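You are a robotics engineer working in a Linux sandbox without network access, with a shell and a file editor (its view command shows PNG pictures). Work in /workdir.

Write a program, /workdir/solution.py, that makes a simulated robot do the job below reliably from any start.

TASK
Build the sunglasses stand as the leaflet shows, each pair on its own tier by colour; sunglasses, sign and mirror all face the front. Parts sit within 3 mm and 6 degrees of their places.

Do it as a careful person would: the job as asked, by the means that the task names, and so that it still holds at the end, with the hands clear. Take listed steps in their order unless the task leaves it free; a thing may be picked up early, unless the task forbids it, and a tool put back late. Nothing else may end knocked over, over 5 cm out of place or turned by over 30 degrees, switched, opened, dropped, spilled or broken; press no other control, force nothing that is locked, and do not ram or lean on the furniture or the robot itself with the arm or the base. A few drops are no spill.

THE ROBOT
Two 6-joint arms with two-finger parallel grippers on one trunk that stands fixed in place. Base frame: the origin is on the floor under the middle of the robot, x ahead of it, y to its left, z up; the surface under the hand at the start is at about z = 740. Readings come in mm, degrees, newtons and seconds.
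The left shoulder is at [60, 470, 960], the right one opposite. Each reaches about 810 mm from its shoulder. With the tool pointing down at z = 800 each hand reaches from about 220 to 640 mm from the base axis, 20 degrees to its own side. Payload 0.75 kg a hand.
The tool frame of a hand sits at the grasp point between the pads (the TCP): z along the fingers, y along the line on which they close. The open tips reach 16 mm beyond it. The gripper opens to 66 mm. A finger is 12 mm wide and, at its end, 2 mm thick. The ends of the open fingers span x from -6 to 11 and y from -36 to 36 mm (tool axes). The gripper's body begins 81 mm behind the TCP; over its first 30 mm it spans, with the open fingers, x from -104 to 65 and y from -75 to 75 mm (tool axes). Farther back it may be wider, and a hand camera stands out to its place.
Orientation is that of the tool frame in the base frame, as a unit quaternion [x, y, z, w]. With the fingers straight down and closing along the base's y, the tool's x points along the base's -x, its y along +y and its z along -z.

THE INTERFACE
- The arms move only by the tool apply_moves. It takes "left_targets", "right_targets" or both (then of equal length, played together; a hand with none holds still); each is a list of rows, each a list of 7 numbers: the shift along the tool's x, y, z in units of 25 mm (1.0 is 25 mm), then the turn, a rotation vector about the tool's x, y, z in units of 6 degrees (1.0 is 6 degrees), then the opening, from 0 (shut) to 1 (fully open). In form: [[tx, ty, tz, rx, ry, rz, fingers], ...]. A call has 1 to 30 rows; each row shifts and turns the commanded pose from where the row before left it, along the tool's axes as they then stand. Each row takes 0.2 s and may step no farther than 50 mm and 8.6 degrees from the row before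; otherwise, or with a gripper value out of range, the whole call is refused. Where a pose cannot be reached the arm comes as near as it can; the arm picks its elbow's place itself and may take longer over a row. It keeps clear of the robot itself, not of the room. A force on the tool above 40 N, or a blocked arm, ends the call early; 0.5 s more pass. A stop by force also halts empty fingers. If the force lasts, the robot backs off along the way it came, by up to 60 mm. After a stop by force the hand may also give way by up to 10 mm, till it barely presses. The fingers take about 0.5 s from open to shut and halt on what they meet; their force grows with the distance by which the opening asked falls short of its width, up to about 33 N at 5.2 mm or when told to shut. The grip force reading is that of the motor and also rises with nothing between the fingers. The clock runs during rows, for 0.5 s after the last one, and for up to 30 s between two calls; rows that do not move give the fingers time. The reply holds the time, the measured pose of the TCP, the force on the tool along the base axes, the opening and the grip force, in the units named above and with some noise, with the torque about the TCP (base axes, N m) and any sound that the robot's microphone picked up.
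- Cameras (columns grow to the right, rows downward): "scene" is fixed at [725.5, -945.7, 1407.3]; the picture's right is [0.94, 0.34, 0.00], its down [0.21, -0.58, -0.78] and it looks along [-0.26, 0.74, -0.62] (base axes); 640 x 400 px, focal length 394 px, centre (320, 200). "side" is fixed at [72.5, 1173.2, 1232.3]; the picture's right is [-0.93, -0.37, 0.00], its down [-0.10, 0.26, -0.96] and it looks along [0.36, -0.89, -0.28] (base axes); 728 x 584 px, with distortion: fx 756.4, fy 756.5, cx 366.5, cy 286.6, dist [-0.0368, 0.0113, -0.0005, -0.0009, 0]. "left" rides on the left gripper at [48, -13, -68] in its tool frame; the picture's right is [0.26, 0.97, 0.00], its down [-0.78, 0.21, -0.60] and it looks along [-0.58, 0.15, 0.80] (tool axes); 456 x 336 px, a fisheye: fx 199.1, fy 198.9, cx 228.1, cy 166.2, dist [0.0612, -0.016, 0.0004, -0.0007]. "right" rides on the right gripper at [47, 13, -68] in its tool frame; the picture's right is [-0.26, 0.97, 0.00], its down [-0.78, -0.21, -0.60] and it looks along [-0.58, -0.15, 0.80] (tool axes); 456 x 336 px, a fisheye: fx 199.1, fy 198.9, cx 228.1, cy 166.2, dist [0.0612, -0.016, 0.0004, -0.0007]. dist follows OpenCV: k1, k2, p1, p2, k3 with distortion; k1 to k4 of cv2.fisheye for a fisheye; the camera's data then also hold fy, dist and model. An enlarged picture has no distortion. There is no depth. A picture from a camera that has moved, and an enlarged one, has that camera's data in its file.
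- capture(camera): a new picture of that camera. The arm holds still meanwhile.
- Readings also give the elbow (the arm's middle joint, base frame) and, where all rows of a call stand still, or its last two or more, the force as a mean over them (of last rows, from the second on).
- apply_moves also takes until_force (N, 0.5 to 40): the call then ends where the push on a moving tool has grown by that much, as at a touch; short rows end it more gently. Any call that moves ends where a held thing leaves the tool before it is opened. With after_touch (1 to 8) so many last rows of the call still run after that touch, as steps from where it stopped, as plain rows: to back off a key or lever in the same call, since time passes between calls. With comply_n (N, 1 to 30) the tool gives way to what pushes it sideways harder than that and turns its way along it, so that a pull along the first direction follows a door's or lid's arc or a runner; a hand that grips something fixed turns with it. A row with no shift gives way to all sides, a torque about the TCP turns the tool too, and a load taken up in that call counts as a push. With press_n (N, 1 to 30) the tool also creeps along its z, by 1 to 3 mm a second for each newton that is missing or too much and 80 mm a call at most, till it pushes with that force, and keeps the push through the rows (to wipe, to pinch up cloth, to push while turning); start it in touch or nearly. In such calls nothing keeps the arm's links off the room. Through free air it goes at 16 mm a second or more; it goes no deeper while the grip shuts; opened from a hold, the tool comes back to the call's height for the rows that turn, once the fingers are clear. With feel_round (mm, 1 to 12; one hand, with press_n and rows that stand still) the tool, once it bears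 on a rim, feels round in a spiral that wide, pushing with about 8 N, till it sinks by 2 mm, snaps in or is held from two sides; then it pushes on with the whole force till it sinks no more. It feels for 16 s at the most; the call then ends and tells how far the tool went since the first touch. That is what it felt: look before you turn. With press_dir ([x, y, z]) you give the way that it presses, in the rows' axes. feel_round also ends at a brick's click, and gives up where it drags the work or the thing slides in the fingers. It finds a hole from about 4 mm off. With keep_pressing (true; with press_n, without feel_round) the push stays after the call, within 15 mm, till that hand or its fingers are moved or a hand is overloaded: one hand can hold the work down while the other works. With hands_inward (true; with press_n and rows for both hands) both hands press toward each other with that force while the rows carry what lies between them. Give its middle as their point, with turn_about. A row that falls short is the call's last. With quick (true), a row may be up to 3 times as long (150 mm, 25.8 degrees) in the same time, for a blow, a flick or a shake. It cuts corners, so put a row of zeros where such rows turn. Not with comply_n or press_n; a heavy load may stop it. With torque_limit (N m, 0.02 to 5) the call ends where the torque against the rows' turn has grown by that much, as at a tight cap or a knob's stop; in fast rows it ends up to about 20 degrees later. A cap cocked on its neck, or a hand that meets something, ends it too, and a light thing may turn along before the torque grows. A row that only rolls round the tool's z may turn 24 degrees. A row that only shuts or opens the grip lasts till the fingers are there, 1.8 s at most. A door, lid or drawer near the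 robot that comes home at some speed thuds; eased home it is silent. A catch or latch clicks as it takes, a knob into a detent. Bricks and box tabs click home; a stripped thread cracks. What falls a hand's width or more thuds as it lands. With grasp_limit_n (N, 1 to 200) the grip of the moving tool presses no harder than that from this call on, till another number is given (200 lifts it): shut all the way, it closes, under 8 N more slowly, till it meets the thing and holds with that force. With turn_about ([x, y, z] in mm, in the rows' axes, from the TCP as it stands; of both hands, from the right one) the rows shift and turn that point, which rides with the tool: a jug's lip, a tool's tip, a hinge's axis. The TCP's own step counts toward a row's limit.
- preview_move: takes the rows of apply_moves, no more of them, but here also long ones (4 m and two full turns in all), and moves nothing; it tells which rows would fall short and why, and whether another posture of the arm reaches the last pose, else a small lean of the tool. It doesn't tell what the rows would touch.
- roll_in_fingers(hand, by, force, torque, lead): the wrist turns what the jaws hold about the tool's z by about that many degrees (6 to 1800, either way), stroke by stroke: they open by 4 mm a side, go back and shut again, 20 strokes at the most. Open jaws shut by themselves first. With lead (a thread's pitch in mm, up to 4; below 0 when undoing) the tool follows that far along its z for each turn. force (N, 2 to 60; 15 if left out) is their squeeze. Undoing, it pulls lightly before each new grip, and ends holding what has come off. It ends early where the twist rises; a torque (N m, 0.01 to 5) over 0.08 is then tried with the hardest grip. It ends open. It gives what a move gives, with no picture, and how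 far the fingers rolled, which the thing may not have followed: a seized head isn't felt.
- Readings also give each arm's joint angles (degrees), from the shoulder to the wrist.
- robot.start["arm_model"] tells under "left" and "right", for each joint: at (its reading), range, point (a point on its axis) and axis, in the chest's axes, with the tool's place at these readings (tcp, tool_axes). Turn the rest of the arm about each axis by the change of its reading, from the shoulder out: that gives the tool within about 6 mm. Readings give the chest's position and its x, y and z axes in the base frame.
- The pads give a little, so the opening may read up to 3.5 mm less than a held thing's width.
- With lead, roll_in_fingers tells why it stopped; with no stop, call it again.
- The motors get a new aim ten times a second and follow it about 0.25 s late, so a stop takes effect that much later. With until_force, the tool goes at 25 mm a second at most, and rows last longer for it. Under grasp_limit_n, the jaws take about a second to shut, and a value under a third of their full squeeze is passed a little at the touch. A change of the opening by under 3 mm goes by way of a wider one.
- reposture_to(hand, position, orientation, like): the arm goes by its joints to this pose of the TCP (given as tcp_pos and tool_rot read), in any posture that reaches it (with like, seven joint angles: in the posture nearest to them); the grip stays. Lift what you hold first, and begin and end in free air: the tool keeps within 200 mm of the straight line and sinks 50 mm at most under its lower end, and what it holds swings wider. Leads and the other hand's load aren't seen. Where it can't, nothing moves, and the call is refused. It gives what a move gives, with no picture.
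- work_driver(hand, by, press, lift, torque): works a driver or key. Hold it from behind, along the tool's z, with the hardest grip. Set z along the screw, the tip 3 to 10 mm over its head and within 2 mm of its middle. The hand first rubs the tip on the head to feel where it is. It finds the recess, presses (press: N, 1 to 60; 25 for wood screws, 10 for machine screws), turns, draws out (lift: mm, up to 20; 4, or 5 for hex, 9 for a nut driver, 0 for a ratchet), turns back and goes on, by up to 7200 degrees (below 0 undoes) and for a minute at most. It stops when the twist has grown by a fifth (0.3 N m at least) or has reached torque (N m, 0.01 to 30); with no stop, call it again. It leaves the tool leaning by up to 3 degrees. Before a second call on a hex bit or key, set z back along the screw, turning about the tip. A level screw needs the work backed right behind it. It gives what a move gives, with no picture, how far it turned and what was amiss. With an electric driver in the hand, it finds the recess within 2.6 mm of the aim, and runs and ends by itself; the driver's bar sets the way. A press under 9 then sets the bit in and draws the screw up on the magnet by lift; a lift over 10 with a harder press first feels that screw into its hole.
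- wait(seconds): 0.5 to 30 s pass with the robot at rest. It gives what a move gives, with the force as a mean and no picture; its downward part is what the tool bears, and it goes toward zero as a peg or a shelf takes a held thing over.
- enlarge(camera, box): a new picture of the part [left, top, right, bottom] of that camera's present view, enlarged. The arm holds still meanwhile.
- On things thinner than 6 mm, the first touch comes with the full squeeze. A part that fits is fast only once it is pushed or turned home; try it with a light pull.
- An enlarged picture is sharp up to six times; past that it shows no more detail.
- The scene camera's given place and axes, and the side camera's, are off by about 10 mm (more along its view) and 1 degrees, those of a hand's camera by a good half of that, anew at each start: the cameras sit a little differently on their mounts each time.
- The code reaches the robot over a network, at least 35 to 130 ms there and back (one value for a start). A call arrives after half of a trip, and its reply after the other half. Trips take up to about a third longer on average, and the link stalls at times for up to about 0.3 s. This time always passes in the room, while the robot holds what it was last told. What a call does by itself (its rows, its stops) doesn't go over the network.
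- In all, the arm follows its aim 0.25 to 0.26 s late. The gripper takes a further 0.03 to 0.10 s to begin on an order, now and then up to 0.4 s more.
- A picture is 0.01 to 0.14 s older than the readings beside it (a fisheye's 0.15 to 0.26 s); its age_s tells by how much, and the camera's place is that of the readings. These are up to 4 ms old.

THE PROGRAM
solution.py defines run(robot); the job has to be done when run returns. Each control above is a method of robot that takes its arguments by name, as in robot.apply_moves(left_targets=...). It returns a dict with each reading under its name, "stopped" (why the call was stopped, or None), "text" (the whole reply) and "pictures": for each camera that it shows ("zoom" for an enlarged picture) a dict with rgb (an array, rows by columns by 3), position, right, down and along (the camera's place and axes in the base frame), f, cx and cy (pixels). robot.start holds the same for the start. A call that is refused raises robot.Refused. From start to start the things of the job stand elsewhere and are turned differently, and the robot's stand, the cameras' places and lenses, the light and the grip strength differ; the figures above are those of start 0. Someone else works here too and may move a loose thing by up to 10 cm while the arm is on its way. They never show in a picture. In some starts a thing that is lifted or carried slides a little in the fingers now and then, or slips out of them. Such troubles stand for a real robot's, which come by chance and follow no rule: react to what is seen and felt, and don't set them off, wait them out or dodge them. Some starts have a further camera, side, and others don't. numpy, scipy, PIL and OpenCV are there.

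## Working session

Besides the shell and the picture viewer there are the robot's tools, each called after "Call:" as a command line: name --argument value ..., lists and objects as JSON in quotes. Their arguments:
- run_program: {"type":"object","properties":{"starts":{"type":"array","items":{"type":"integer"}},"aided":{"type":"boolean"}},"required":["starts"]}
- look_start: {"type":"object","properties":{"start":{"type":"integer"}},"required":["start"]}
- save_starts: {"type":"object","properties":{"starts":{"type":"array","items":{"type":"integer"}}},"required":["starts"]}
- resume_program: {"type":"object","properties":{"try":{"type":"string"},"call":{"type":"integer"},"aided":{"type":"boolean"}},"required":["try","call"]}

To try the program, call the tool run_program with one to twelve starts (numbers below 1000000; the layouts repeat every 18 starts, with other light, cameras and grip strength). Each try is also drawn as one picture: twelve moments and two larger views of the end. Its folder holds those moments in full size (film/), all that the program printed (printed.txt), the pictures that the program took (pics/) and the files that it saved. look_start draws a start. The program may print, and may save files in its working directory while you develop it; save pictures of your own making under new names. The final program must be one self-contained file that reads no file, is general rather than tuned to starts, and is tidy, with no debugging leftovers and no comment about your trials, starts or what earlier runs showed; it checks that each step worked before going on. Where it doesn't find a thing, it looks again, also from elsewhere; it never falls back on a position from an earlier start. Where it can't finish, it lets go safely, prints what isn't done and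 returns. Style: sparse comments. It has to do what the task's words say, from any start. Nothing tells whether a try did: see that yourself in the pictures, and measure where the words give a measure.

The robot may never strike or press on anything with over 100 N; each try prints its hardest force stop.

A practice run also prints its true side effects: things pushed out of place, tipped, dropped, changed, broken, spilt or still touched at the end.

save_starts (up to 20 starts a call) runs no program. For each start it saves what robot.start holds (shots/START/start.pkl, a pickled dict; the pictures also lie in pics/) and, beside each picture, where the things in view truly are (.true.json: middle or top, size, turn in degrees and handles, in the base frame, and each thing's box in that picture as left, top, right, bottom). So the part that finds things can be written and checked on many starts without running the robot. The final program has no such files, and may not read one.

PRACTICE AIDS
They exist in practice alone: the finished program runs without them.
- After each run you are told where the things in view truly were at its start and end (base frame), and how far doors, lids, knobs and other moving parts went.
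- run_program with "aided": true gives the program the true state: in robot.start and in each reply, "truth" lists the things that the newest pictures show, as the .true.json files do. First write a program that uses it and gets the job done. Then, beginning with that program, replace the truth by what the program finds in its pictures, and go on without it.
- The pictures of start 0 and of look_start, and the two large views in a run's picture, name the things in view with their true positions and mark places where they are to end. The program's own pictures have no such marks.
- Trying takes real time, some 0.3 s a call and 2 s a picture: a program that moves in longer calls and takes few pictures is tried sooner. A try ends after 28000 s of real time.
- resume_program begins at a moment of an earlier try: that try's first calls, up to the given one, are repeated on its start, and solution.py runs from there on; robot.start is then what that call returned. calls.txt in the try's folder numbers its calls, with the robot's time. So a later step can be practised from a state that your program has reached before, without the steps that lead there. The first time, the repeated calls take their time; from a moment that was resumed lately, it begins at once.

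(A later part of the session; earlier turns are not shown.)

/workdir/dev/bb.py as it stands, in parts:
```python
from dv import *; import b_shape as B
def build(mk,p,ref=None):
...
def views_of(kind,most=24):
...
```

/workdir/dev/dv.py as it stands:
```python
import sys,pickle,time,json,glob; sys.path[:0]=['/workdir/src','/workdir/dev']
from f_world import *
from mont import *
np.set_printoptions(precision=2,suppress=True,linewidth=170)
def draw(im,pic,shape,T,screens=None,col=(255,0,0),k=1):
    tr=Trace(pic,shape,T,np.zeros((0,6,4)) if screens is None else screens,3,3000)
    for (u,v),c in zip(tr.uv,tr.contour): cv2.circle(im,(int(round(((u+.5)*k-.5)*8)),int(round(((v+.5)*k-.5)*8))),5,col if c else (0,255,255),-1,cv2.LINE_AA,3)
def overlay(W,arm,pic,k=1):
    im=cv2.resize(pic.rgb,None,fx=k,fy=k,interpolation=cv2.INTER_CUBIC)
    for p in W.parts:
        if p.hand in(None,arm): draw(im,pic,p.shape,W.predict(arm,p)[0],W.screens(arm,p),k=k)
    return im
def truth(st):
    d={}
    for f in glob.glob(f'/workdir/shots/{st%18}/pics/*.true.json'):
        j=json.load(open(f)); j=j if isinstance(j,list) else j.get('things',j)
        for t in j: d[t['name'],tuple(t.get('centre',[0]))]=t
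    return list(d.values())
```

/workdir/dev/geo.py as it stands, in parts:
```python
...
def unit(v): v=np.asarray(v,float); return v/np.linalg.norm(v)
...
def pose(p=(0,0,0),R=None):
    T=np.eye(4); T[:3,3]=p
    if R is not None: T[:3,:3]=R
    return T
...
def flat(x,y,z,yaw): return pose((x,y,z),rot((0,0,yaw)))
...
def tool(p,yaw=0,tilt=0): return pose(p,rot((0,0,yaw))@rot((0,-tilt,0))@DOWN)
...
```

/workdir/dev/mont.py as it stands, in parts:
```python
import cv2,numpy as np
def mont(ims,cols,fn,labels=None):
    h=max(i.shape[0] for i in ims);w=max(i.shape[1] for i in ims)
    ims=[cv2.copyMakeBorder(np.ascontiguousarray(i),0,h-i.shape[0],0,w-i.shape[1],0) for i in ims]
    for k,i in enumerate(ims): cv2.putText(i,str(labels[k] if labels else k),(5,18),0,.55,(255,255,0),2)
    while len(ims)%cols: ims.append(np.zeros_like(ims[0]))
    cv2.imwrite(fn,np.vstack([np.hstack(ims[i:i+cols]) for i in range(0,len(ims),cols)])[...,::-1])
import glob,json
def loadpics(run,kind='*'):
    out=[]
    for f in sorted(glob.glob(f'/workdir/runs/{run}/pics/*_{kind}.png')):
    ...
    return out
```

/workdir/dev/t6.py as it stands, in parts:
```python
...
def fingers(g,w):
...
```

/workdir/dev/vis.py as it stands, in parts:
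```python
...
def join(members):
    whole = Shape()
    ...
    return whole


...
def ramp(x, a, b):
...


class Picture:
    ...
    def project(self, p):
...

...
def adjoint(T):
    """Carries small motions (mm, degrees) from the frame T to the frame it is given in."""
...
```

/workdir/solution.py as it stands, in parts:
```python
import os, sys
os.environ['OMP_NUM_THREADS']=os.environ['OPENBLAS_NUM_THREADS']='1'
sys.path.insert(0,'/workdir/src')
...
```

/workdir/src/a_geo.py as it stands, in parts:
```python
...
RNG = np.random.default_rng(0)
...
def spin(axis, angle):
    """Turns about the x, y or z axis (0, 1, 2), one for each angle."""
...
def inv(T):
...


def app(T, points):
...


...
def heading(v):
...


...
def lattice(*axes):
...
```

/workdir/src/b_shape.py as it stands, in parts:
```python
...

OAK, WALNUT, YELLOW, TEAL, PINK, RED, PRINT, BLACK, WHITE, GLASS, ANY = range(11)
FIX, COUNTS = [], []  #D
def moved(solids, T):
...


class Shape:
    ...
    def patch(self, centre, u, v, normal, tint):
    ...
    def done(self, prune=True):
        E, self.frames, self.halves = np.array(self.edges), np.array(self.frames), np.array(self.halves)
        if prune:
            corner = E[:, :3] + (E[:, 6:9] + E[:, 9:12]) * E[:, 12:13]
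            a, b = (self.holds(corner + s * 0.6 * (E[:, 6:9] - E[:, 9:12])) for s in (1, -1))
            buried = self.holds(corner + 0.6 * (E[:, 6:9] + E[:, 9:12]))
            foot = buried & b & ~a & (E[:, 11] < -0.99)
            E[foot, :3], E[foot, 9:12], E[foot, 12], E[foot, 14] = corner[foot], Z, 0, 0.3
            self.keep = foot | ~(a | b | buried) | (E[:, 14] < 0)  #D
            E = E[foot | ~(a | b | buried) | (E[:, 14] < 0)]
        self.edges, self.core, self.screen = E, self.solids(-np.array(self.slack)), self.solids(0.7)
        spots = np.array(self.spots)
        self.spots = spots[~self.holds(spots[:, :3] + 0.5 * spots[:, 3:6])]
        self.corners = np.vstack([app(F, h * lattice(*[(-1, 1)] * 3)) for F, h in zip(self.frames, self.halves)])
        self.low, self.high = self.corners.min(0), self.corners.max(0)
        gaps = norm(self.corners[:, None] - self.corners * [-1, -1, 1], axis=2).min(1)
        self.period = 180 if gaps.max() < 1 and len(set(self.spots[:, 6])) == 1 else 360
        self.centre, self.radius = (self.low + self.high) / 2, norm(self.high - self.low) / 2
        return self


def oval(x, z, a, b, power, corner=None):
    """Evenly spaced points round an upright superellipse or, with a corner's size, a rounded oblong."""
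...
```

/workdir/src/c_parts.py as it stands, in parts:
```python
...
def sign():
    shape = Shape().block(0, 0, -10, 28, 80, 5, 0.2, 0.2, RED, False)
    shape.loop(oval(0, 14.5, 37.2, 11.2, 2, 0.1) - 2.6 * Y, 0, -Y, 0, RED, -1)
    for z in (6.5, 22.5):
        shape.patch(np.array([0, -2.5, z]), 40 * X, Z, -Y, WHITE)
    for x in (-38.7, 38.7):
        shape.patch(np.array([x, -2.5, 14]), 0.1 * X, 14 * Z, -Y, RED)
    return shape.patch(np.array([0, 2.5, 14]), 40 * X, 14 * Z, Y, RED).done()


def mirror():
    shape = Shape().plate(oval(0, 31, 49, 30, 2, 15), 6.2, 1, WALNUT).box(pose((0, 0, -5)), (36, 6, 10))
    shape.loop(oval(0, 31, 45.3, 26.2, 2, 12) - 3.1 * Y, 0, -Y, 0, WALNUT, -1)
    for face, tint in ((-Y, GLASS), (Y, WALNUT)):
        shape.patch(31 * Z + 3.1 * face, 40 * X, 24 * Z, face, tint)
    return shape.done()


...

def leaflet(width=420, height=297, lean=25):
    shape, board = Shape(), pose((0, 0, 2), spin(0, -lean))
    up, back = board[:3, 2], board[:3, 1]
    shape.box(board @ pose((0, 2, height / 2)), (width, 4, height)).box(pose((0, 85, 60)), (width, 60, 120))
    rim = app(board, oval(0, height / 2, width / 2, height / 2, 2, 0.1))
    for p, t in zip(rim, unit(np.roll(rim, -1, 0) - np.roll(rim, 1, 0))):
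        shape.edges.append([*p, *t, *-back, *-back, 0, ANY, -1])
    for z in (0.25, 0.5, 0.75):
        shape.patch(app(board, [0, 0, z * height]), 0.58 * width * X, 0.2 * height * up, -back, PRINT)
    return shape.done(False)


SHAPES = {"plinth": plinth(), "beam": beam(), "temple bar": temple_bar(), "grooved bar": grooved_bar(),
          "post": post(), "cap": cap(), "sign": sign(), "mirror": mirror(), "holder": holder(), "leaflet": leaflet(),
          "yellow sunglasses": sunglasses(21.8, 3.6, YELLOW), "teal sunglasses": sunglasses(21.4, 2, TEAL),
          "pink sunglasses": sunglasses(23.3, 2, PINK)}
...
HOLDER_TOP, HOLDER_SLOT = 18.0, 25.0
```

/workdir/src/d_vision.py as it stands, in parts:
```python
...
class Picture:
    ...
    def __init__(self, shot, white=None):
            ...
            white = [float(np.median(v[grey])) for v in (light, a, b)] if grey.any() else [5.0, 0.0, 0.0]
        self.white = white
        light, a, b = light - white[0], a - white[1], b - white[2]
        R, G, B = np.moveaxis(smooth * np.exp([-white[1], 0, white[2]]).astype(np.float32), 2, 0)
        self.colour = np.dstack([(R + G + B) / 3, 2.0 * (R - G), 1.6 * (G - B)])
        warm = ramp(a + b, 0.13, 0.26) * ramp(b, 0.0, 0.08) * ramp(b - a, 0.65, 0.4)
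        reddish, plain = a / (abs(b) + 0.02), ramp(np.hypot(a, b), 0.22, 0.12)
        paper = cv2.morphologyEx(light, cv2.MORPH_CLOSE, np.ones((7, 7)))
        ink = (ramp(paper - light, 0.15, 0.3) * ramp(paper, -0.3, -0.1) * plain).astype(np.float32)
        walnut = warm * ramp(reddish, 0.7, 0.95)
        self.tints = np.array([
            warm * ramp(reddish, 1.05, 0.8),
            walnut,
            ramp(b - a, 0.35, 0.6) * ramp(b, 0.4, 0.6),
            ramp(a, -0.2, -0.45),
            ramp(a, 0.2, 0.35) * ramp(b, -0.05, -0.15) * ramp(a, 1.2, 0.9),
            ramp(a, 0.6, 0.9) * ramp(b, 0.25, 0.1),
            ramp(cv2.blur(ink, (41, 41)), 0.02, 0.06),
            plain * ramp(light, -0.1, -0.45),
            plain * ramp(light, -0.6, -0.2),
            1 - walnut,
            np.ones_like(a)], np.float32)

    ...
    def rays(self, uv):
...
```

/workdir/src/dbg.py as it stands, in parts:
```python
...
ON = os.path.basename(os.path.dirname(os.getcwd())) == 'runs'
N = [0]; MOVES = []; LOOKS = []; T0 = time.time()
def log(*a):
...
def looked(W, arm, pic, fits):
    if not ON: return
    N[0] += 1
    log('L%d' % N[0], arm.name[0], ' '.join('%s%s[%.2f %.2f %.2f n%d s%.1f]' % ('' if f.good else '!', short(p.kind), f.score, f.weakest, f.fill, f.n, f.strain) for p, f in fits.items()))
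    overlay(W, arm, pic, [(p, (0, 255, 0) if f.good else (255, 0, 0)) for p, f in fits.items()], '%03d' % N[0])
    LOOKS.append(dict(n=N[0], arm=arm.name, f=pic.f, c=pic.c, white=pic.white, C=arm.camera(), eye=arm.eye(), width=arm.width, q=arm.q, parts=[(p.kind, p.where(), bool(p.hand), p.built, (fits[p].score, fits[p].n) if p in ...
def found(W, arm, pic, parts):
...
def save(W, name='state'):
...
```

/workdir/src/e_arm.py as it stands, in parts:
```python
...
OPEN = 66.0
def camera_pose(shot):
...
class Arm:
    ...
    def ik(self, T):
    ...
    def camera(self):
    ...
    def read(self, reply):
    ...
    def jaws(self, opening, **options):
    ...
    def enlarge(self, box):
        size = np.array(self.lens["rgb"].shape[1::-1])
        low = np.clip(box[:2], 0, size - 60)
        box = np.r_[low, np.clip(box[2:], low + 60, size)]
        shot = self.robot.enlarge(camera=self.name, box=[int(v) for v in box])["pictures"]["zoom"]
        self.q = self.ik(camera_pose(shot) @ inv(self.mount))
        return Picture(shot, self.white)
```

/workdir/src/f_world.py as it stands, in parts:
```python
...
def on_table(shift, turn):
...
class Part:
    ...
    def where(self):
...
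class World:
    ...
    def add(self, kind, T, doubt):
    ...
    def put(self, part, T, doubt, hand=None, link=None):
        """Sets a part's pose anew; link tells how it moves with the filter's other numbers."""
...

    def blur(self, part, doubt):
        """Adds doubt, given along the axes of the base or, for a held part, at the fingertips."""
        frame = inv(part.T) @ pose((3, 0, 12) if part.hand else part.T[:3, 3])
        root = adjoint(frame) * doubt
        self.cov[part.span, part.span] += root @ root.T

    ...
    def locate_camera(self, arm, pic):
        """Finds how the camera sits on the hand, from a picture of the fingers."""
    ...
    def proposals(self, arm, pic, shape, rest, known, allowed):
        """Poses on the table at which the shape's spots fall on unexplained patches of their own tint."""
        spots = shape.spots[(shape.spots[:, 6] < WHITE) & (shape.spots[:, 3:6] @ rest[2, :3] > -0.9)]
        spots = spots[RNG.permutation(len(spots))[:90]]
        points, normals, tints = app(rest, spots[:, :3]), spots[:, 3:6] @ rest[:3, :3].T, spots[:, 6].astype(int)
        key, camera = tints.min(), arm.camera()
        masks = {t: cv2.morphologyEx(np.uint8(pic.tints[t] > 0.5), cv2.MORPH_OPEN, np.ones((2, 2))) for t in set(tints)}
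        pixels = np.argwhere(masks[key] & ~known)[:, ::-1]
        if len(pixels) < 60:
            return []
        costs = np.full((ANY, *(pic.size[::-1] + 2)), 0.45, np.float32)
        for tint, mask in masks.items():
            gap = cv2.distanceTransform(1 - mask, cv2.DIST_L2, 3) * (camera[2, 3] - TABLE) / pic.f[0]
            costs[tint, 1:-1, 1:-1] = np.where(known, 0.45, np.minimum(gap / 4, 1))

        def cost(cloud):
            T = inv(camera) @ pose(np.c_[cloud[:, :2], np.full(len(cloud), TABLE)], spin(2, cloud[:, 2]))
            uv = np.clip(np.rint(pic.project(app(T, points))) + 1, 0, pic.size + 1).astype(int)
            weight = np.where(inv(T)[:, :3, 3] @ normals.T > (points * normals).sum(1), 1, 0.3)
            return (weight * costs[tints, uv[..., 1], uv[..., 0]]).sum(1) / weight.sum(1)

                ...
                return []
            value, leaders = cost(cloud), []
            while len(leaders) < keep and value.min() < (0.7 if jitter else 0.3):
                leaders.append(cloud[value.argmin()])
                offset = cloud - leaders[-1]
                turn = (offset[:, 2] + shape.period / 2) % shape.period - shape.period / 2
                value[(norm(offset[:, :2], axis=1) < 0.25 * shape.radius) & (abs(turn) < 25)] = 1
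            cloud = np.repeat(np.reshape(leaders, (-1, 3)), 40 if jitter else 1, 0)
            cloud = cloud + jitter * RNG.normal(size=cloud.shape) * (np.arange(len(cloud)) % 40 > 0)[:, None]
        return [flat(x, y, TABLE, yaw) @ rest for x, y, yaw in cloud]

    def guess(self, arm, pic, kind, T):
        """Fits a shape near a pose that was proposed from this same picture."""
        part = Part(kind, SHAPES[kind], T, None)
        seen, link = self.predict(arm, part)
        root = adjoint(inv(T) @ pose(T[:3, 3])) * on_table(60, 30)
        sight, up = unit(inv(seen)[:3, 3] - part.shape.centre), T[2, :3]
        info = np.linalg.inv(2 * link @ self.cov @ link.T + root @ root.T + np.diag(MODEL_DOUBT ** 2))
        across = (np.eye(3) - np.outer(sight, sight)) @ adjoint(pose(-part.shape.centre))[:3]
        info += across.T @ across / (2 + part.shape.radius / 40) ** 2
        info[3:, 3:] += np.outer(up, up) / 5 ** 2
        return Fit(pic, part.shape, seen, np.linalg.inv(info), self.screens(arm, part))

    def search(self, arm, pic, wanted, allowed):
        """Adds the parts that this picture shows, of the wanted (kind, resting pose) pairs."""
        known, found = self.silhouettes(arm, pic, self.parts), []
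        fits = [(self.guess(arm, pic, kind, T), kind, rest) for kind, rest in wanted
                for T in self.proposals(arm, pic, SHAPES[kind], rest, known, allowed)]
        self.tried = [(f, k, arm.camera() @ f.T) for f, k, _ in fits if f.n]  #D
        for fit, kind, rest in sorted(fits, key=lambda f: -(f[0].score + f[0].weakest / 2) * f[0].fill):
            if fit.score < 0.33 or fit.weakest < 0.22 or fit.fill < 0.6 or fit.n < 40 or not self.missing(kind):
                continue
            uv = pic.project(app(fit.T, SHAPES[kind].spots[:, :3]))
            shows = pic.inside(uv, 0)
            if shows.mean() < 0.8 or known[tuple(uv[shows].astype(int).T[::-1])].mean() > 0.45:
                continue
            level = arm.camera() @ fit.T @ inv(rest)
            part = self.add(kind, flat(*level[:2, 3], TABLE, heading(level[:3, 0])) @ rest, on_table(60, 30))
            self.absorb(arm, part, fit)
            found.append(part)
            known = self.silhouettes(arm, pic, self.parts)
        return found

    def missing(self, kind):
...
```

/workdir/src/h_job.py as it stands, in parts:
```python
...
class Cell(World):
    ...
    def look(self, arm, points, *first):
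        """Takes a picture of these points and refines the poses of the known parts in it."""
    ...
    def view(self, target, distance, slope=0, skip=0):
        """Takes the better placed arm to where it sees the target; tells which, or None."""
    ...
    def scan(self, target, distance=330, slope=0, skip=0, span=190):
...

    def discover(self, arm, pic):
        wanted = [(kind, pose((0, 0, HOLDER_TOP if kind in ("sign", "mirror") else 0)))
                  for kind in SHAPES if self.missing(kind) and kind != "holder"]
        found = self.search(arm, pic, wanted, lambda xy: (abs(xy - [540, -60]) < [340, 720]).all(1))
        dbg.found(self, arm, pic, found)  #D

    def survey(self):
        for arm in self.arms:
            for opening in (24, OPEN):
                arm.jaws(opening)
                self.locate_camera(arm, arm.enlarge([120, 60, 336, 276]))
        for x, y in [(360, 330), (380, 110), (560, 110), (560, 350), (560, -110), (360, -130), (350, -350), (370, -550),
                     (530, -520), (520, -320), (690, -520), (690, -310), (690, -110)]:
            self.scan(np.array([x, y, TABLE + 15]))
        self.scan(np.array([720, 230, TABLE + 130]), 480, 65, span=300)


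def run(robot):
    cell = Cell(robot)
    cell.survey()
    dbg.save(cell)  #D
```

View /workdir/v/m.jpg

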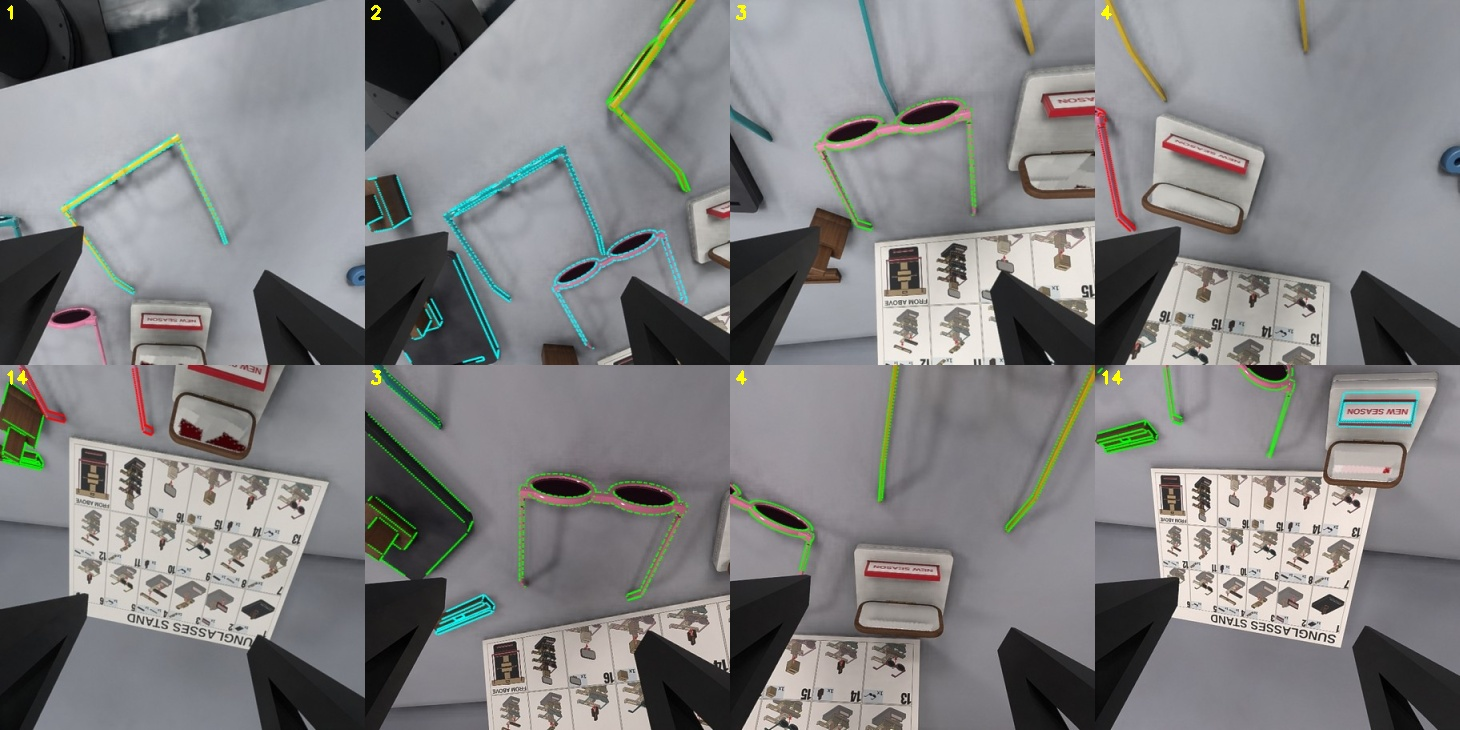

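```bash
cd /workdir; cat > dev/off.py <<'E'
import os; os.environ['OMP_NUM_THREADS']=os.environ['OPENBLAS_NUM_THREADS']='1'
from dv import *
import h_job, dbg
class Stub:
    def __init__(s,st): s.start=pickle.load(open(f'/workdir/shots/{st%18}/start.pkl','rb'))
def zooms(run): return sorted(glob.glob(f'/workdir/runs/{run}/pics/*_zoom.png'))
def state(run,name='state'): return pickle.load(open(f'/workdir/runs/{run}/{name}.pkl','rb'))
def picture(run,L):
    f=zooms(run)[L.get('shot',L['n']+3)]; c=json.load(open(f[:-3]+'json')); c['rgb']=cv2.imread(f)[...,::-1].copy()
    return Picture(c,L['white'])
def replay(run,n,S=None,cls=None):
    S=S or state(run); L=[l for l in S['looks'] if l['n']==n][0]
    W=(cls or h_job.Cell)(Stub(int(run.split('start')[-1]))); arm=[a for a in W.arms if a.name==L['arm']][0]
    arm.mount=L['eye']; arm.q=arm.ik(L['C']@inv(L['eye'])); arm.width=L['width']; W.cov*=.1**2
    for k,T,h,b,_ in L['parts']:
        p=W.add(k,T,on_table(1,.5)); p.built=b
        if h: W.put(p,inv(arm.tool())@T,np.array([1,1,1,1,1,1.]),arm); arm.held=p
    return W,arm,picture(run,L)
E
cat > dev/w1.py <<'E'
from off import *; from bb import *
ls=glob.glob('/workdir/runs/008_start0/pics/*'); print(len(zooms('008_start0')))
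def mk(g):
    s=leaflet.__wrapped__(g.w_,g.h_,g.lean) if 0 else None
import c_parts as C
views=[]
for run in ('008_start0','008_start1'):
    W,arm,pic=replay(run,14)
    # corners by bright mask
    m=(pic.colour[...,0]>np.exp(pic.white[0]+.25)-12).astype(np.uint8)
    cv2.imwrite(f'/workdir/v/{run}.png',np.hstack([pic.rgb[...,::-1],np.dstack([pic.tints[PRINT]*255]*3).astype(np.uint8)]))
    print(arm.camera(),pic.f,pic.c,pic.white)
a=[cv2.imread(f'/workdir/v/{r}.png') for r in ('008_start0','008_start1')]; cv2.imwrite('/workdir/v/m.jpg',np.vstack(a))
E
cd dev; python w1.py
```

```text
Traceback (most recent call last):
  File "/workdir/dev/w1.py", line 1, in <module>
    from off import *; from bb import *
                       ^^^^^^^^^^^^^^^^
  File "/workdir/dev/bb.py", line 43, in <module>
    V=pickle.load(open('/workdir/dev/views.pkl','rb'))
                  ~~~~^^^^^^^^^^^^^^^^^^^^^^^^^^^^^^^
FileNotFoundError: [Errno 2] No such file or directory: '/workdir/dev/views.pkl'
```

View /workdir/v/m.jpg

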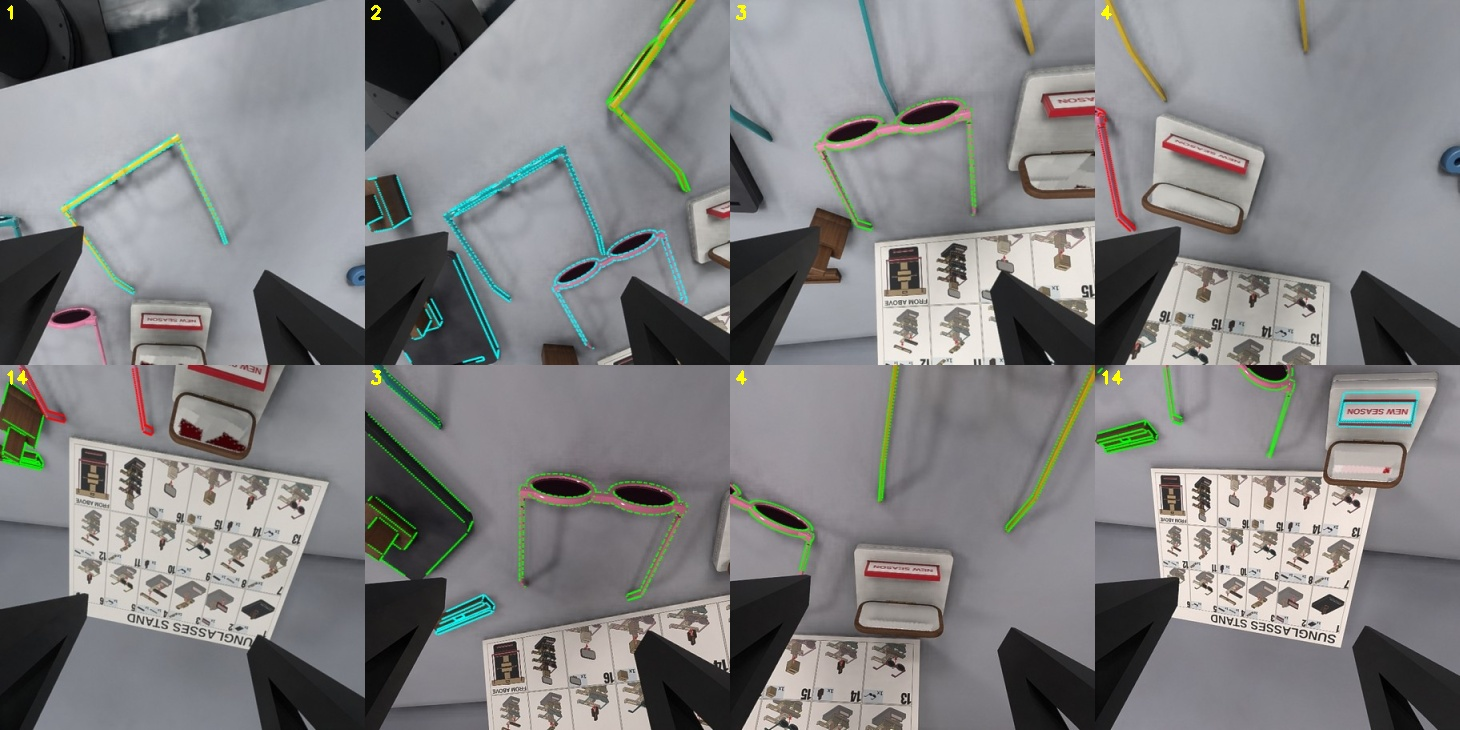

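```bash
cd /workdir/dev; python - <<'E'
s=open('bb.py').read()
s=s[:s.index("V=pickle.load")].replace("from dv import *;","from off import *;")
s+='''def views_of(kind,runs,most=24,built=None,held=None):
    out=[]
    for run in runs:
        S=state(run)
        for L in S['looks']:
            for i,(k,T,h,b,(sc,n)) in enumerate(L['parts']):
                Tc=inv(L['C'])@T
                if k==kind and sc>.3 and n>100 and built in(None,b) and held in(None,h): out.append((L['f'][0]/norm(Tc[:3,3])*min(n,300)**.5,run,L,Tc,i))
    out.sort(key=lambda o:-o[0])
    return [[picture(run,L),Tc,np.concatenate([moved(fingers(L['width'],-60).screen,inv(L['eye']))]+[moved(SHAPES[q[0]].screen,inv(L['C'])@q[1]) for j,q in enumerate(L['parts']) if j!=i])] for _,run,L,Tc,i in out[:most]]
def runs(n): return [r.split('/')[-1] for r in sorted(glob.glob('/workdir/runs/%03d_start*'%n)) if os.path.exists(r+'/state.pkl')]
'''
open('bb.py','w').write(s)
E
cat > w1.py <<'E'
from bb import *
from scipy.optimize import least_squares
obs=[]
for run,pts in (('008_start0',{(-1,0):(329,117),(1,0):(69,73)}),('008_start1',{(1,0):(57,103),(-1,1):(247,283)})):
    W,arm,pic=replay(run,14)
    cv2.imwrite(f'/workdir/v/{run}.png',np.hstack([pic.rgb[...,::-1],np.dstack([pic.tints[PRINT]*255]*3).astype(np.uint8)]))
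    C=arm.camera()
    for k,uv in pts.items():
        r=C[:3,:3]@pic.rays(np.array([uv])/.8)[0]
        if k[1]==0: print(run,k,C[:3,3]+r*(742-C[2,3])/r[2])
a=[cv2.imread(f'/workdir/v/{r}.png') for r in ('008_start0','008_start1')]; cv2.imwrite('/workdir/v/m.jpg',np.vstack(a))
E
python w1.py
```

```text
008_start0 (-1, 0) [715.26 441.18 742.  ]
008_start0 (1, 0) [650.79  16.33 742.  ]
008_start1 (1, 0) [709.58 -46.83 742.  ]
```

View /workdir/v/m.jpg

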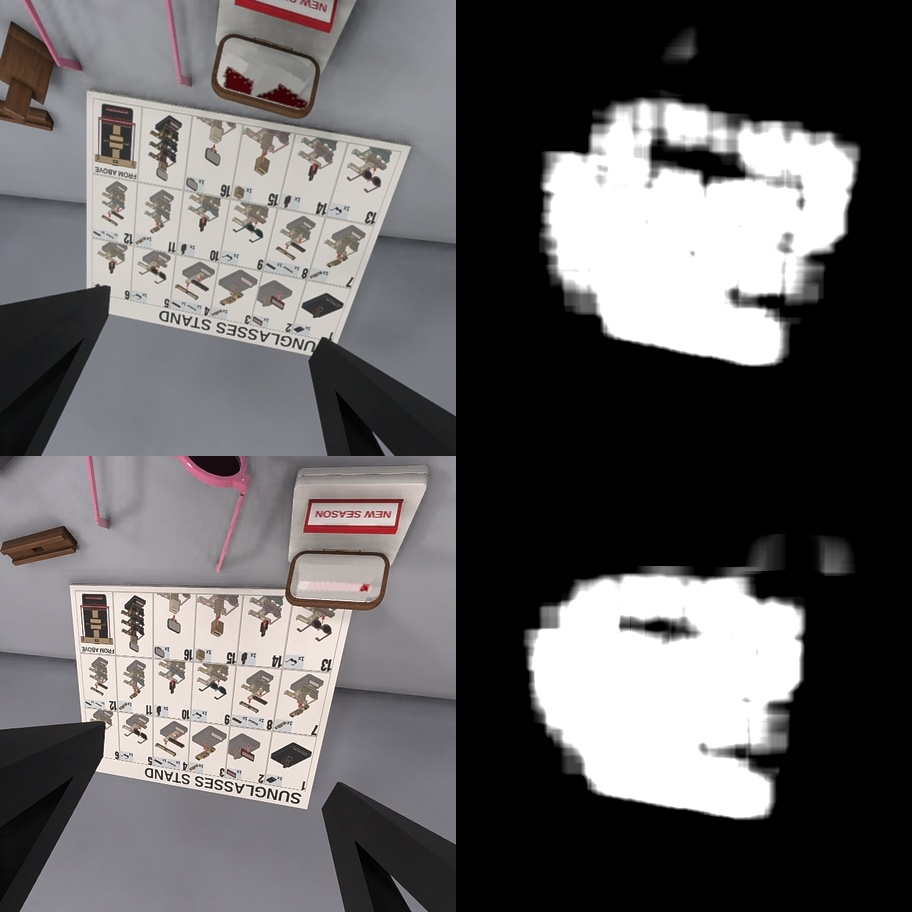

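```bash
cd /workdir/dev; cat > w2.py <<'E'
from bb import *
from scipy.optimize import least_squares
data=[('008_start0',{(-1,0):(411,146),(1,0):(87,91),(-1,1):(333,358),(1,1):(86,312)}),('008_start1',{(1,0):(71,129),(-1,1):(308,353),(1,1):(86,313),(-1,.3):(337,206)})]
R=[replay(r,14) for r,_ in data]
def res(x,show=False):
    w,h,lean,z0=x[:4]; out=[]
    for i,((run,pts),(W,arm,pic)) in enumerate(zip(data,R)):
        T=inv(arm.camera())@flat(*x[4+3*i:6+3*i],TABLE+z0,x[6+3*i])@pose(R=spin(0,-lean))
        for (a,b),uv in pts.items():
            d=pic.project(app(T,[a*w/2,0,b*h]))-uv
            out+=list(d*([1,1] if b!=.3 else [1,.05]))
    return np.r_[out,(z0-2)/2]
r=least_squares(res,[420,297,25,2,683,229,-98,725,165,-95]); print(r.x,r.fun)
E
python w2.py
```

```text
[425.87 303.99  29.06   1.93 682.18 229.4  -98.49 703.94 161.72 -87.74] [-0.2  -0.82  0.88  0.21 -0.91  1.33  0.68 -3.28 -1.    1.   -0.84  0.74 -0.48  1.03  1.43  0.35 -0.04]
```

```bash
cd /workdir/src; python - <<'E'
s=open('f_world.py').read()
s=s.replace("""            weight = np.where(inv(T)[:, :3, 3] @ normals.T > (points * normals).sum(1), 1, 0.3)
""","""            facing = (unit(inv(T)[:, None, :3, 3] - points) * normals).sum(2) > 0.1
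            weight = np.where(facing, 1, 0.3 if shape.plain else 0.01)
""")
s=s.replace("""            cloud = cloud + jitter * RNG.normal(size=cloud.shape) * (np.arange(len(cloud)) % 40 > 0)[:, None]
""","""            spread = jitter * np.r_[[max(1, shape.radius / 90)] * 2, 1] * (np.arange(len(cloud)) % 40 > 0)[:, None]
            cloud = cloud + spread * RNG.normal(size=cloud.shape)
""")
s=s.replace("spots = shape.spots[(shape.spots[:, 6] < WHITE) & (shape.spots[:, 3:6] @ rest[2, :3] > -0.9)]","spots = shape.spots[shape.spots[:, 3:6] @ rest[2, :3] > -0.9]")
s=s.replace("costs = np.full((ANY, *","costs = np.full((ANY + 1, *")
s=s.replace("(2 + part.shape.radius / 40) ** 2","(2.5 + (part.shape.radius / 70) ** 2) ** 2")
open('f_world.py','w').write(s)
s=open('b_shape.py').read()
s=s.replace("""        self.period = 180 if gaps.max() < 1 and len(set(self.spots[:, 6])) == 1 else 360
""","""        self.plain = len(set(self.spots[:, 6])) == 1
        self.period = 180 if gaps.max() < 1 and self.plain else 360
""")
open('b_shape.py','w').write(s)
s=open('c_parts.py').read()
s=s.replace("width=420, height=297, lean=25","width=426, height=303, lean=27")
s=s.replace("""    for z in (0.25, 0.5, 0.75):
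        shape.patch(app(board, [0, 0, z * height]), 0.58 * width * X, 0.2 * height * up, -back, PRINT)
""","""    shape.patch(app(board, [0, 0, 0.52 * height]), 0.66 * width * X, 0.62 * height * up, -back, PRINT)
""")
s=s.replace("    for z in (6.5, 22.5):\n        shape.patch(np.array([0, -2.5, z]), 40 * X, Z, -Y, WHITE)\n","    for z, tint in ((1.5, RED), (7, WHITE), (22, WHITE), (27, RED)):\n        shape.patch(np.array([0, -2.5, z]), 40 * X, 0.1 * Z, -Y, tint)\n")
s=s.replace("    for face, tint in ((-Y, GLASS), (Y, WALNUT)):","    shape.spots += [[*p, *Z, WALNUT] for p in np.linspace((-35, 0, 62), (35, 0, 62), 8)]\n    for face, tint in ((-Y, GLASS), (Y, WALNUT)):")
open('c_parts.py','w').write(s)
E
cd ../dev; cat > w3.py <<'E'
from bb import *
ims=[]
for run,ns in (('008_start0',(1,3,4,14)),('008_start1',(3,4,14))):
    for n in ns:
        W,arm,pic=replay(run,n); W.parts=[p for p in W.parts if p.kind not in('sign','mirror','leaflet')]
        t=time.time(); f=W.search(arm,pic,[(k,pose((0,0,18 if k!='leaflet' else 0))) for k in('sign','mirror','leaflet')],lambda xy:np.ones(len(xy),bool))
        print(run,n,'%.1fs'%(time.time()-t),[(p.kind,p.T[:2,3].round(),round(heading(p.T[:3,0]))) for p in f],' '.join('%s%s%d[%.2f %.2f %.2f]' % (k, T[:2, 3].round(),heading(T[:3,0]), f.score, f.weakest, f.fill) for f, k, T in W.tried if f.score > .2))
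        ims.append(cv2.resize(overlay(W,arm,pic),None,fx=.8,fy=.8,interpolation=cv2.INTER_AREA))
mont(ims,4,'/workdir/v/m.jpg')
E
python w3.py
```

```text
008_start0 1 0.3s [] mirror[570. 278.]-109[0.33 0.16 0.83]
008_start0 3 0.4s [] leaflet[882.  26.]-14[0.30 0.35 0.89]
008_start0 4 0.3s [('mirror', array([574., 265.]), -106)] mirror[574. 265.]-106[0.58 0.46 0.91] mirror[817. 139.]153[0.22 0.26 0.62]
008_start0 14 0.4s [('mirror', array([578., 267.]), -106)] sign[531. 281.]-105[0.71 0.53 0.95] mirror[579. 267.]-105[0.70 0.61 0.89] mirror[1129. -174.]142[0.22 0.22 0.66]
008_start1 3 0.3s [] mirror[584.  17.]-78[0.21 0.13 0.56]
008_start1 4 0.3s [('mirror', array([629., 341.]), -91)] mirror[629. 342.]-90[0.58 0.43 0.90] mirror[629. 326.]-91[0.21 0.04 0.77]
008_start1 14 0.4s [('mirror', array([628., 344.]), -90), ('sign', array([578., 344.]), -91)] sign[577. 344.]-90[0.48 0.43 0.94] sign[578. 357.]-90[0.31 0.05 0.75] sign[577. 329.]-90[0.28 0.06 0.71] sign[578. 369.]-90[0.25 0.04 0.65] mirror[629. 344.]-90[0.73 0.64 0.94] leaflet[925. 287.]177[0.28 0.29 0.99]
```

```bash
cd /workdir/src; python - <<'E'
s=open('b_shape.py').read()
s=s.replace("OAK, WALNUT, YELLOW, TEAL, PINK, RED, PRINT, BLACK, WHITE, GLASS, ANY = range(11)","OAK, WALNUT, YELLOW, TEAL, PINK, RED, PRINT, BLANK, BLACK, WHITE, GLASS, ANY = range(12)")
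open('b_shape.py','w').write(s)
s=open('d_vision.py').read()
s=s.replace("""        ink = (ramp(paper - light, 0.15, 0.3) * ramp(paper, -0.3, -0.1) * plain).astype(np.float32)
""","""        ink = (ramp(paper - light, 0.15, 0.3) * ramp(paper, -0.3, -0.1) * plain).astype(np.float32)
        printed = ramp(cv2.blur(ink, (41, 41)), 0.02, 0.06)
""").replace("""            ramp(cv2.blur(ink, (41, 41)), 0.02, 0.06),
""","""            printed,
            1 - printed,
""")
open('d_vision.py','w').write(s)
s=open('c_parts.py').read()
s=s.replace("""-back, PRINT)
""","""-back, PRINT)
    halo = app(board, oval(0, height / 2, width / 2 + 45, height / 2 + 45, 2, 40))
    shape.spots += [[*p, *-back, BLANK] for p in halo[::2] if p[2] > 0]
""")
open('c_parts.py','w').write(s)
s=open('f_world.py').read()
s=s.replace("if shows.mean() < 0.8 or","if shows.mean() < 0.75 or")
open('f_world.py','w').write(s)
E
cd ../dev; sed -i "s/for k in('sign','mirror','leaflet')\],/for k in('mirror','leaflet')],/" w3.py; python w3.py
```

```text
008_start0 1 0.3s [] mirror[546. 237.]-20[0.21 0.23 0.30] mirror[573. 276.]-96[0.30 0.15 0.84] mirror[559. 232.]-20[0.31 0.32 0.67]
008_start0 3 0.3s [] 
008_start0 4 0.3s [('mirror', array([574., 265.]), -106)] mirror[574. 265.]-106[0.59 0.46 0.91] mirror[815. 140.]152[0.23 0.26 0.69] mirror[570. 248.]-106[0.22 0.04 0.74] mirror[580. 284.]-105[0.21 0.04 0.79]
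008_start0 14 0.4s [('mirror', array([582., 266.]), -106), ('leaflet', array([685., 229.]), -99)] mirror[579. 267.]-105[0.70 0.61 0.89] mirror[581. 272.]-106[0.41 0.24 0.83] leaflet[865. 279.]173[0.22 0.28 0.84] leaflet[684. 229.]-98[0.70 0.55 0.79] leaflet[1003.  262.]173[0.23 0.29 0.80] leaflet[722. 295.]-123[0.24 0.18 0.85] leaflet[807. 254.]-102[0.45 0.33 0.83]
008_start1 3 0.3s [] 
008_start1 4 0.3s [('mirror', array([629., 341.]), -91)] mirror[629. 342.]-90[0.58 0.43 0.90] mirror[629. 356.]-90[0.22 0.04 0.82] mirror[628. 328.]-91[0.21 0.04 0.82]
008_start1 14 0.3s [('mirror', array([633., 343.]), -90), ('leaflet', array([708., 161.]), -88)] mirror[629. 344.]-90[0.73 0.64 0.94] leaflet[708. 162.]-88[0.73 0.59 0.87] leaflet[950. 184.]-86[0.56 0.45 0.84]
```

```bash
cd /workdir/src; python - <<'E'
s=open('h_job.py').read()
a=s.index("    def discover"); b=s.index("def run")
s=s[:a]+'''    def discover(self, arm, pic):
        wanted = [(kind, pose((0, 0, HOLDER_TOP * (kind == "mirror")))) for kind in SHAPES
                  if self.missing(kind) and kind not in ("holder", "sign")]
        found = self.search(arm, pic, wanted, lambda xy: (abs(xy - [540, -60]) < [340, 720]).all(1))
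        for mirror in (part for part in found if part.kind == "mirror"):
            for kind, place in (("holder", (0, -HOLDER_SLOT, -HOLDER_TOP)), ("sign", (0, -2 * HOLDER_SLOT, 0))):
                self.tie(self.add(kind, mirror.T, np.ones(6)), mirror, pose(place), on_table(1, 1))
        dbg.found(self, arm, pic, found)  #D

    def survey(self):
        for arm in self.arms:
            for opening in (24, OPEN):
                arm.jaws(opening)
                self.locate_camera(arm, arm.enlarge([120, 60, 336, 276]))
        for x, y in [(360, 330), (380, 110), (560, 110), (560, 350)]:
            self.scan(np.array([x, y, TABLE + 15]))
        self.scan(np.array([740, 200, TABLE + 130]), 500, 65, span=330)
        for x, y in [(560, -110), (360, -130), (350, -350), (370, -550), (530, -520), (520, -320), (690, -520),
                     (690, -310), (690, -110)]:
            self.scan(np.array([x, y, TABLE + 15]))
        for distance, slope, skip in ((330, 30, 1), (420, 50, 2)):
            for y, x in lattice(range(450, -601, -175), (330, 490, 650)):
                if any(self.missing(kind) for kind in SHAPES):
                    self.scan(np.array([x, y, TABLE + 15]), distance, slope, skip, 0.6 * distance)


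'''+s[b:]
s=s.replace("    dbg.save(cell)  #D","""    for kind in ("leaflet",):  #D
        p = [p for p in cell.parts if p.kind == kind][0]  #D
        arm = cell.view(app(p.T, p.shape.centre * [1, 0.5, 1]), 480, 65)  #D
        cell.look(arm, app(p.T, p.shape.edges[:, :3]))  #D
    dbg.save(cell)  #D""")
open('h_job.py','w').write(s)
s=open('f_world.py').read()
s=s.replace('''    def blur(self''','''    def tie(self, part, parent, T, doubt):
        """Sets a part at the pose T in another's frame."""
        link = np.zeros((6, len(self.cov)))
        link[:, parent.span] = adjoint(inv(T))
        self.put(part, parent.T @ T, doubt, None, link)

    def blur(self''')
open('f_world.py','w').write(s)
s=open('dbg.py').read()
s=s.replace("LOOKS.append(dict(n=N[0],","LOOKS.append(dict(n=N[0], shot=SHOT[0] - 1,").replace("N = [0];","N = [0]; SHOT = [0];")
open('dbg.py','w').write(s)
s=open('e_arm.py').read()
s=s.replace("""        self.q = self.ik(camera_pose(shot) @ inv(self.mount))
""","""        self.q = self.ik(camera_pose(shot) @ inv(self.mount))
        dbg.SHOT[0] += 1  #D
""")
open('e_arm.py','w').write(s)
E
cd ..; python -c "import solution"
```

```text
(no output)
```

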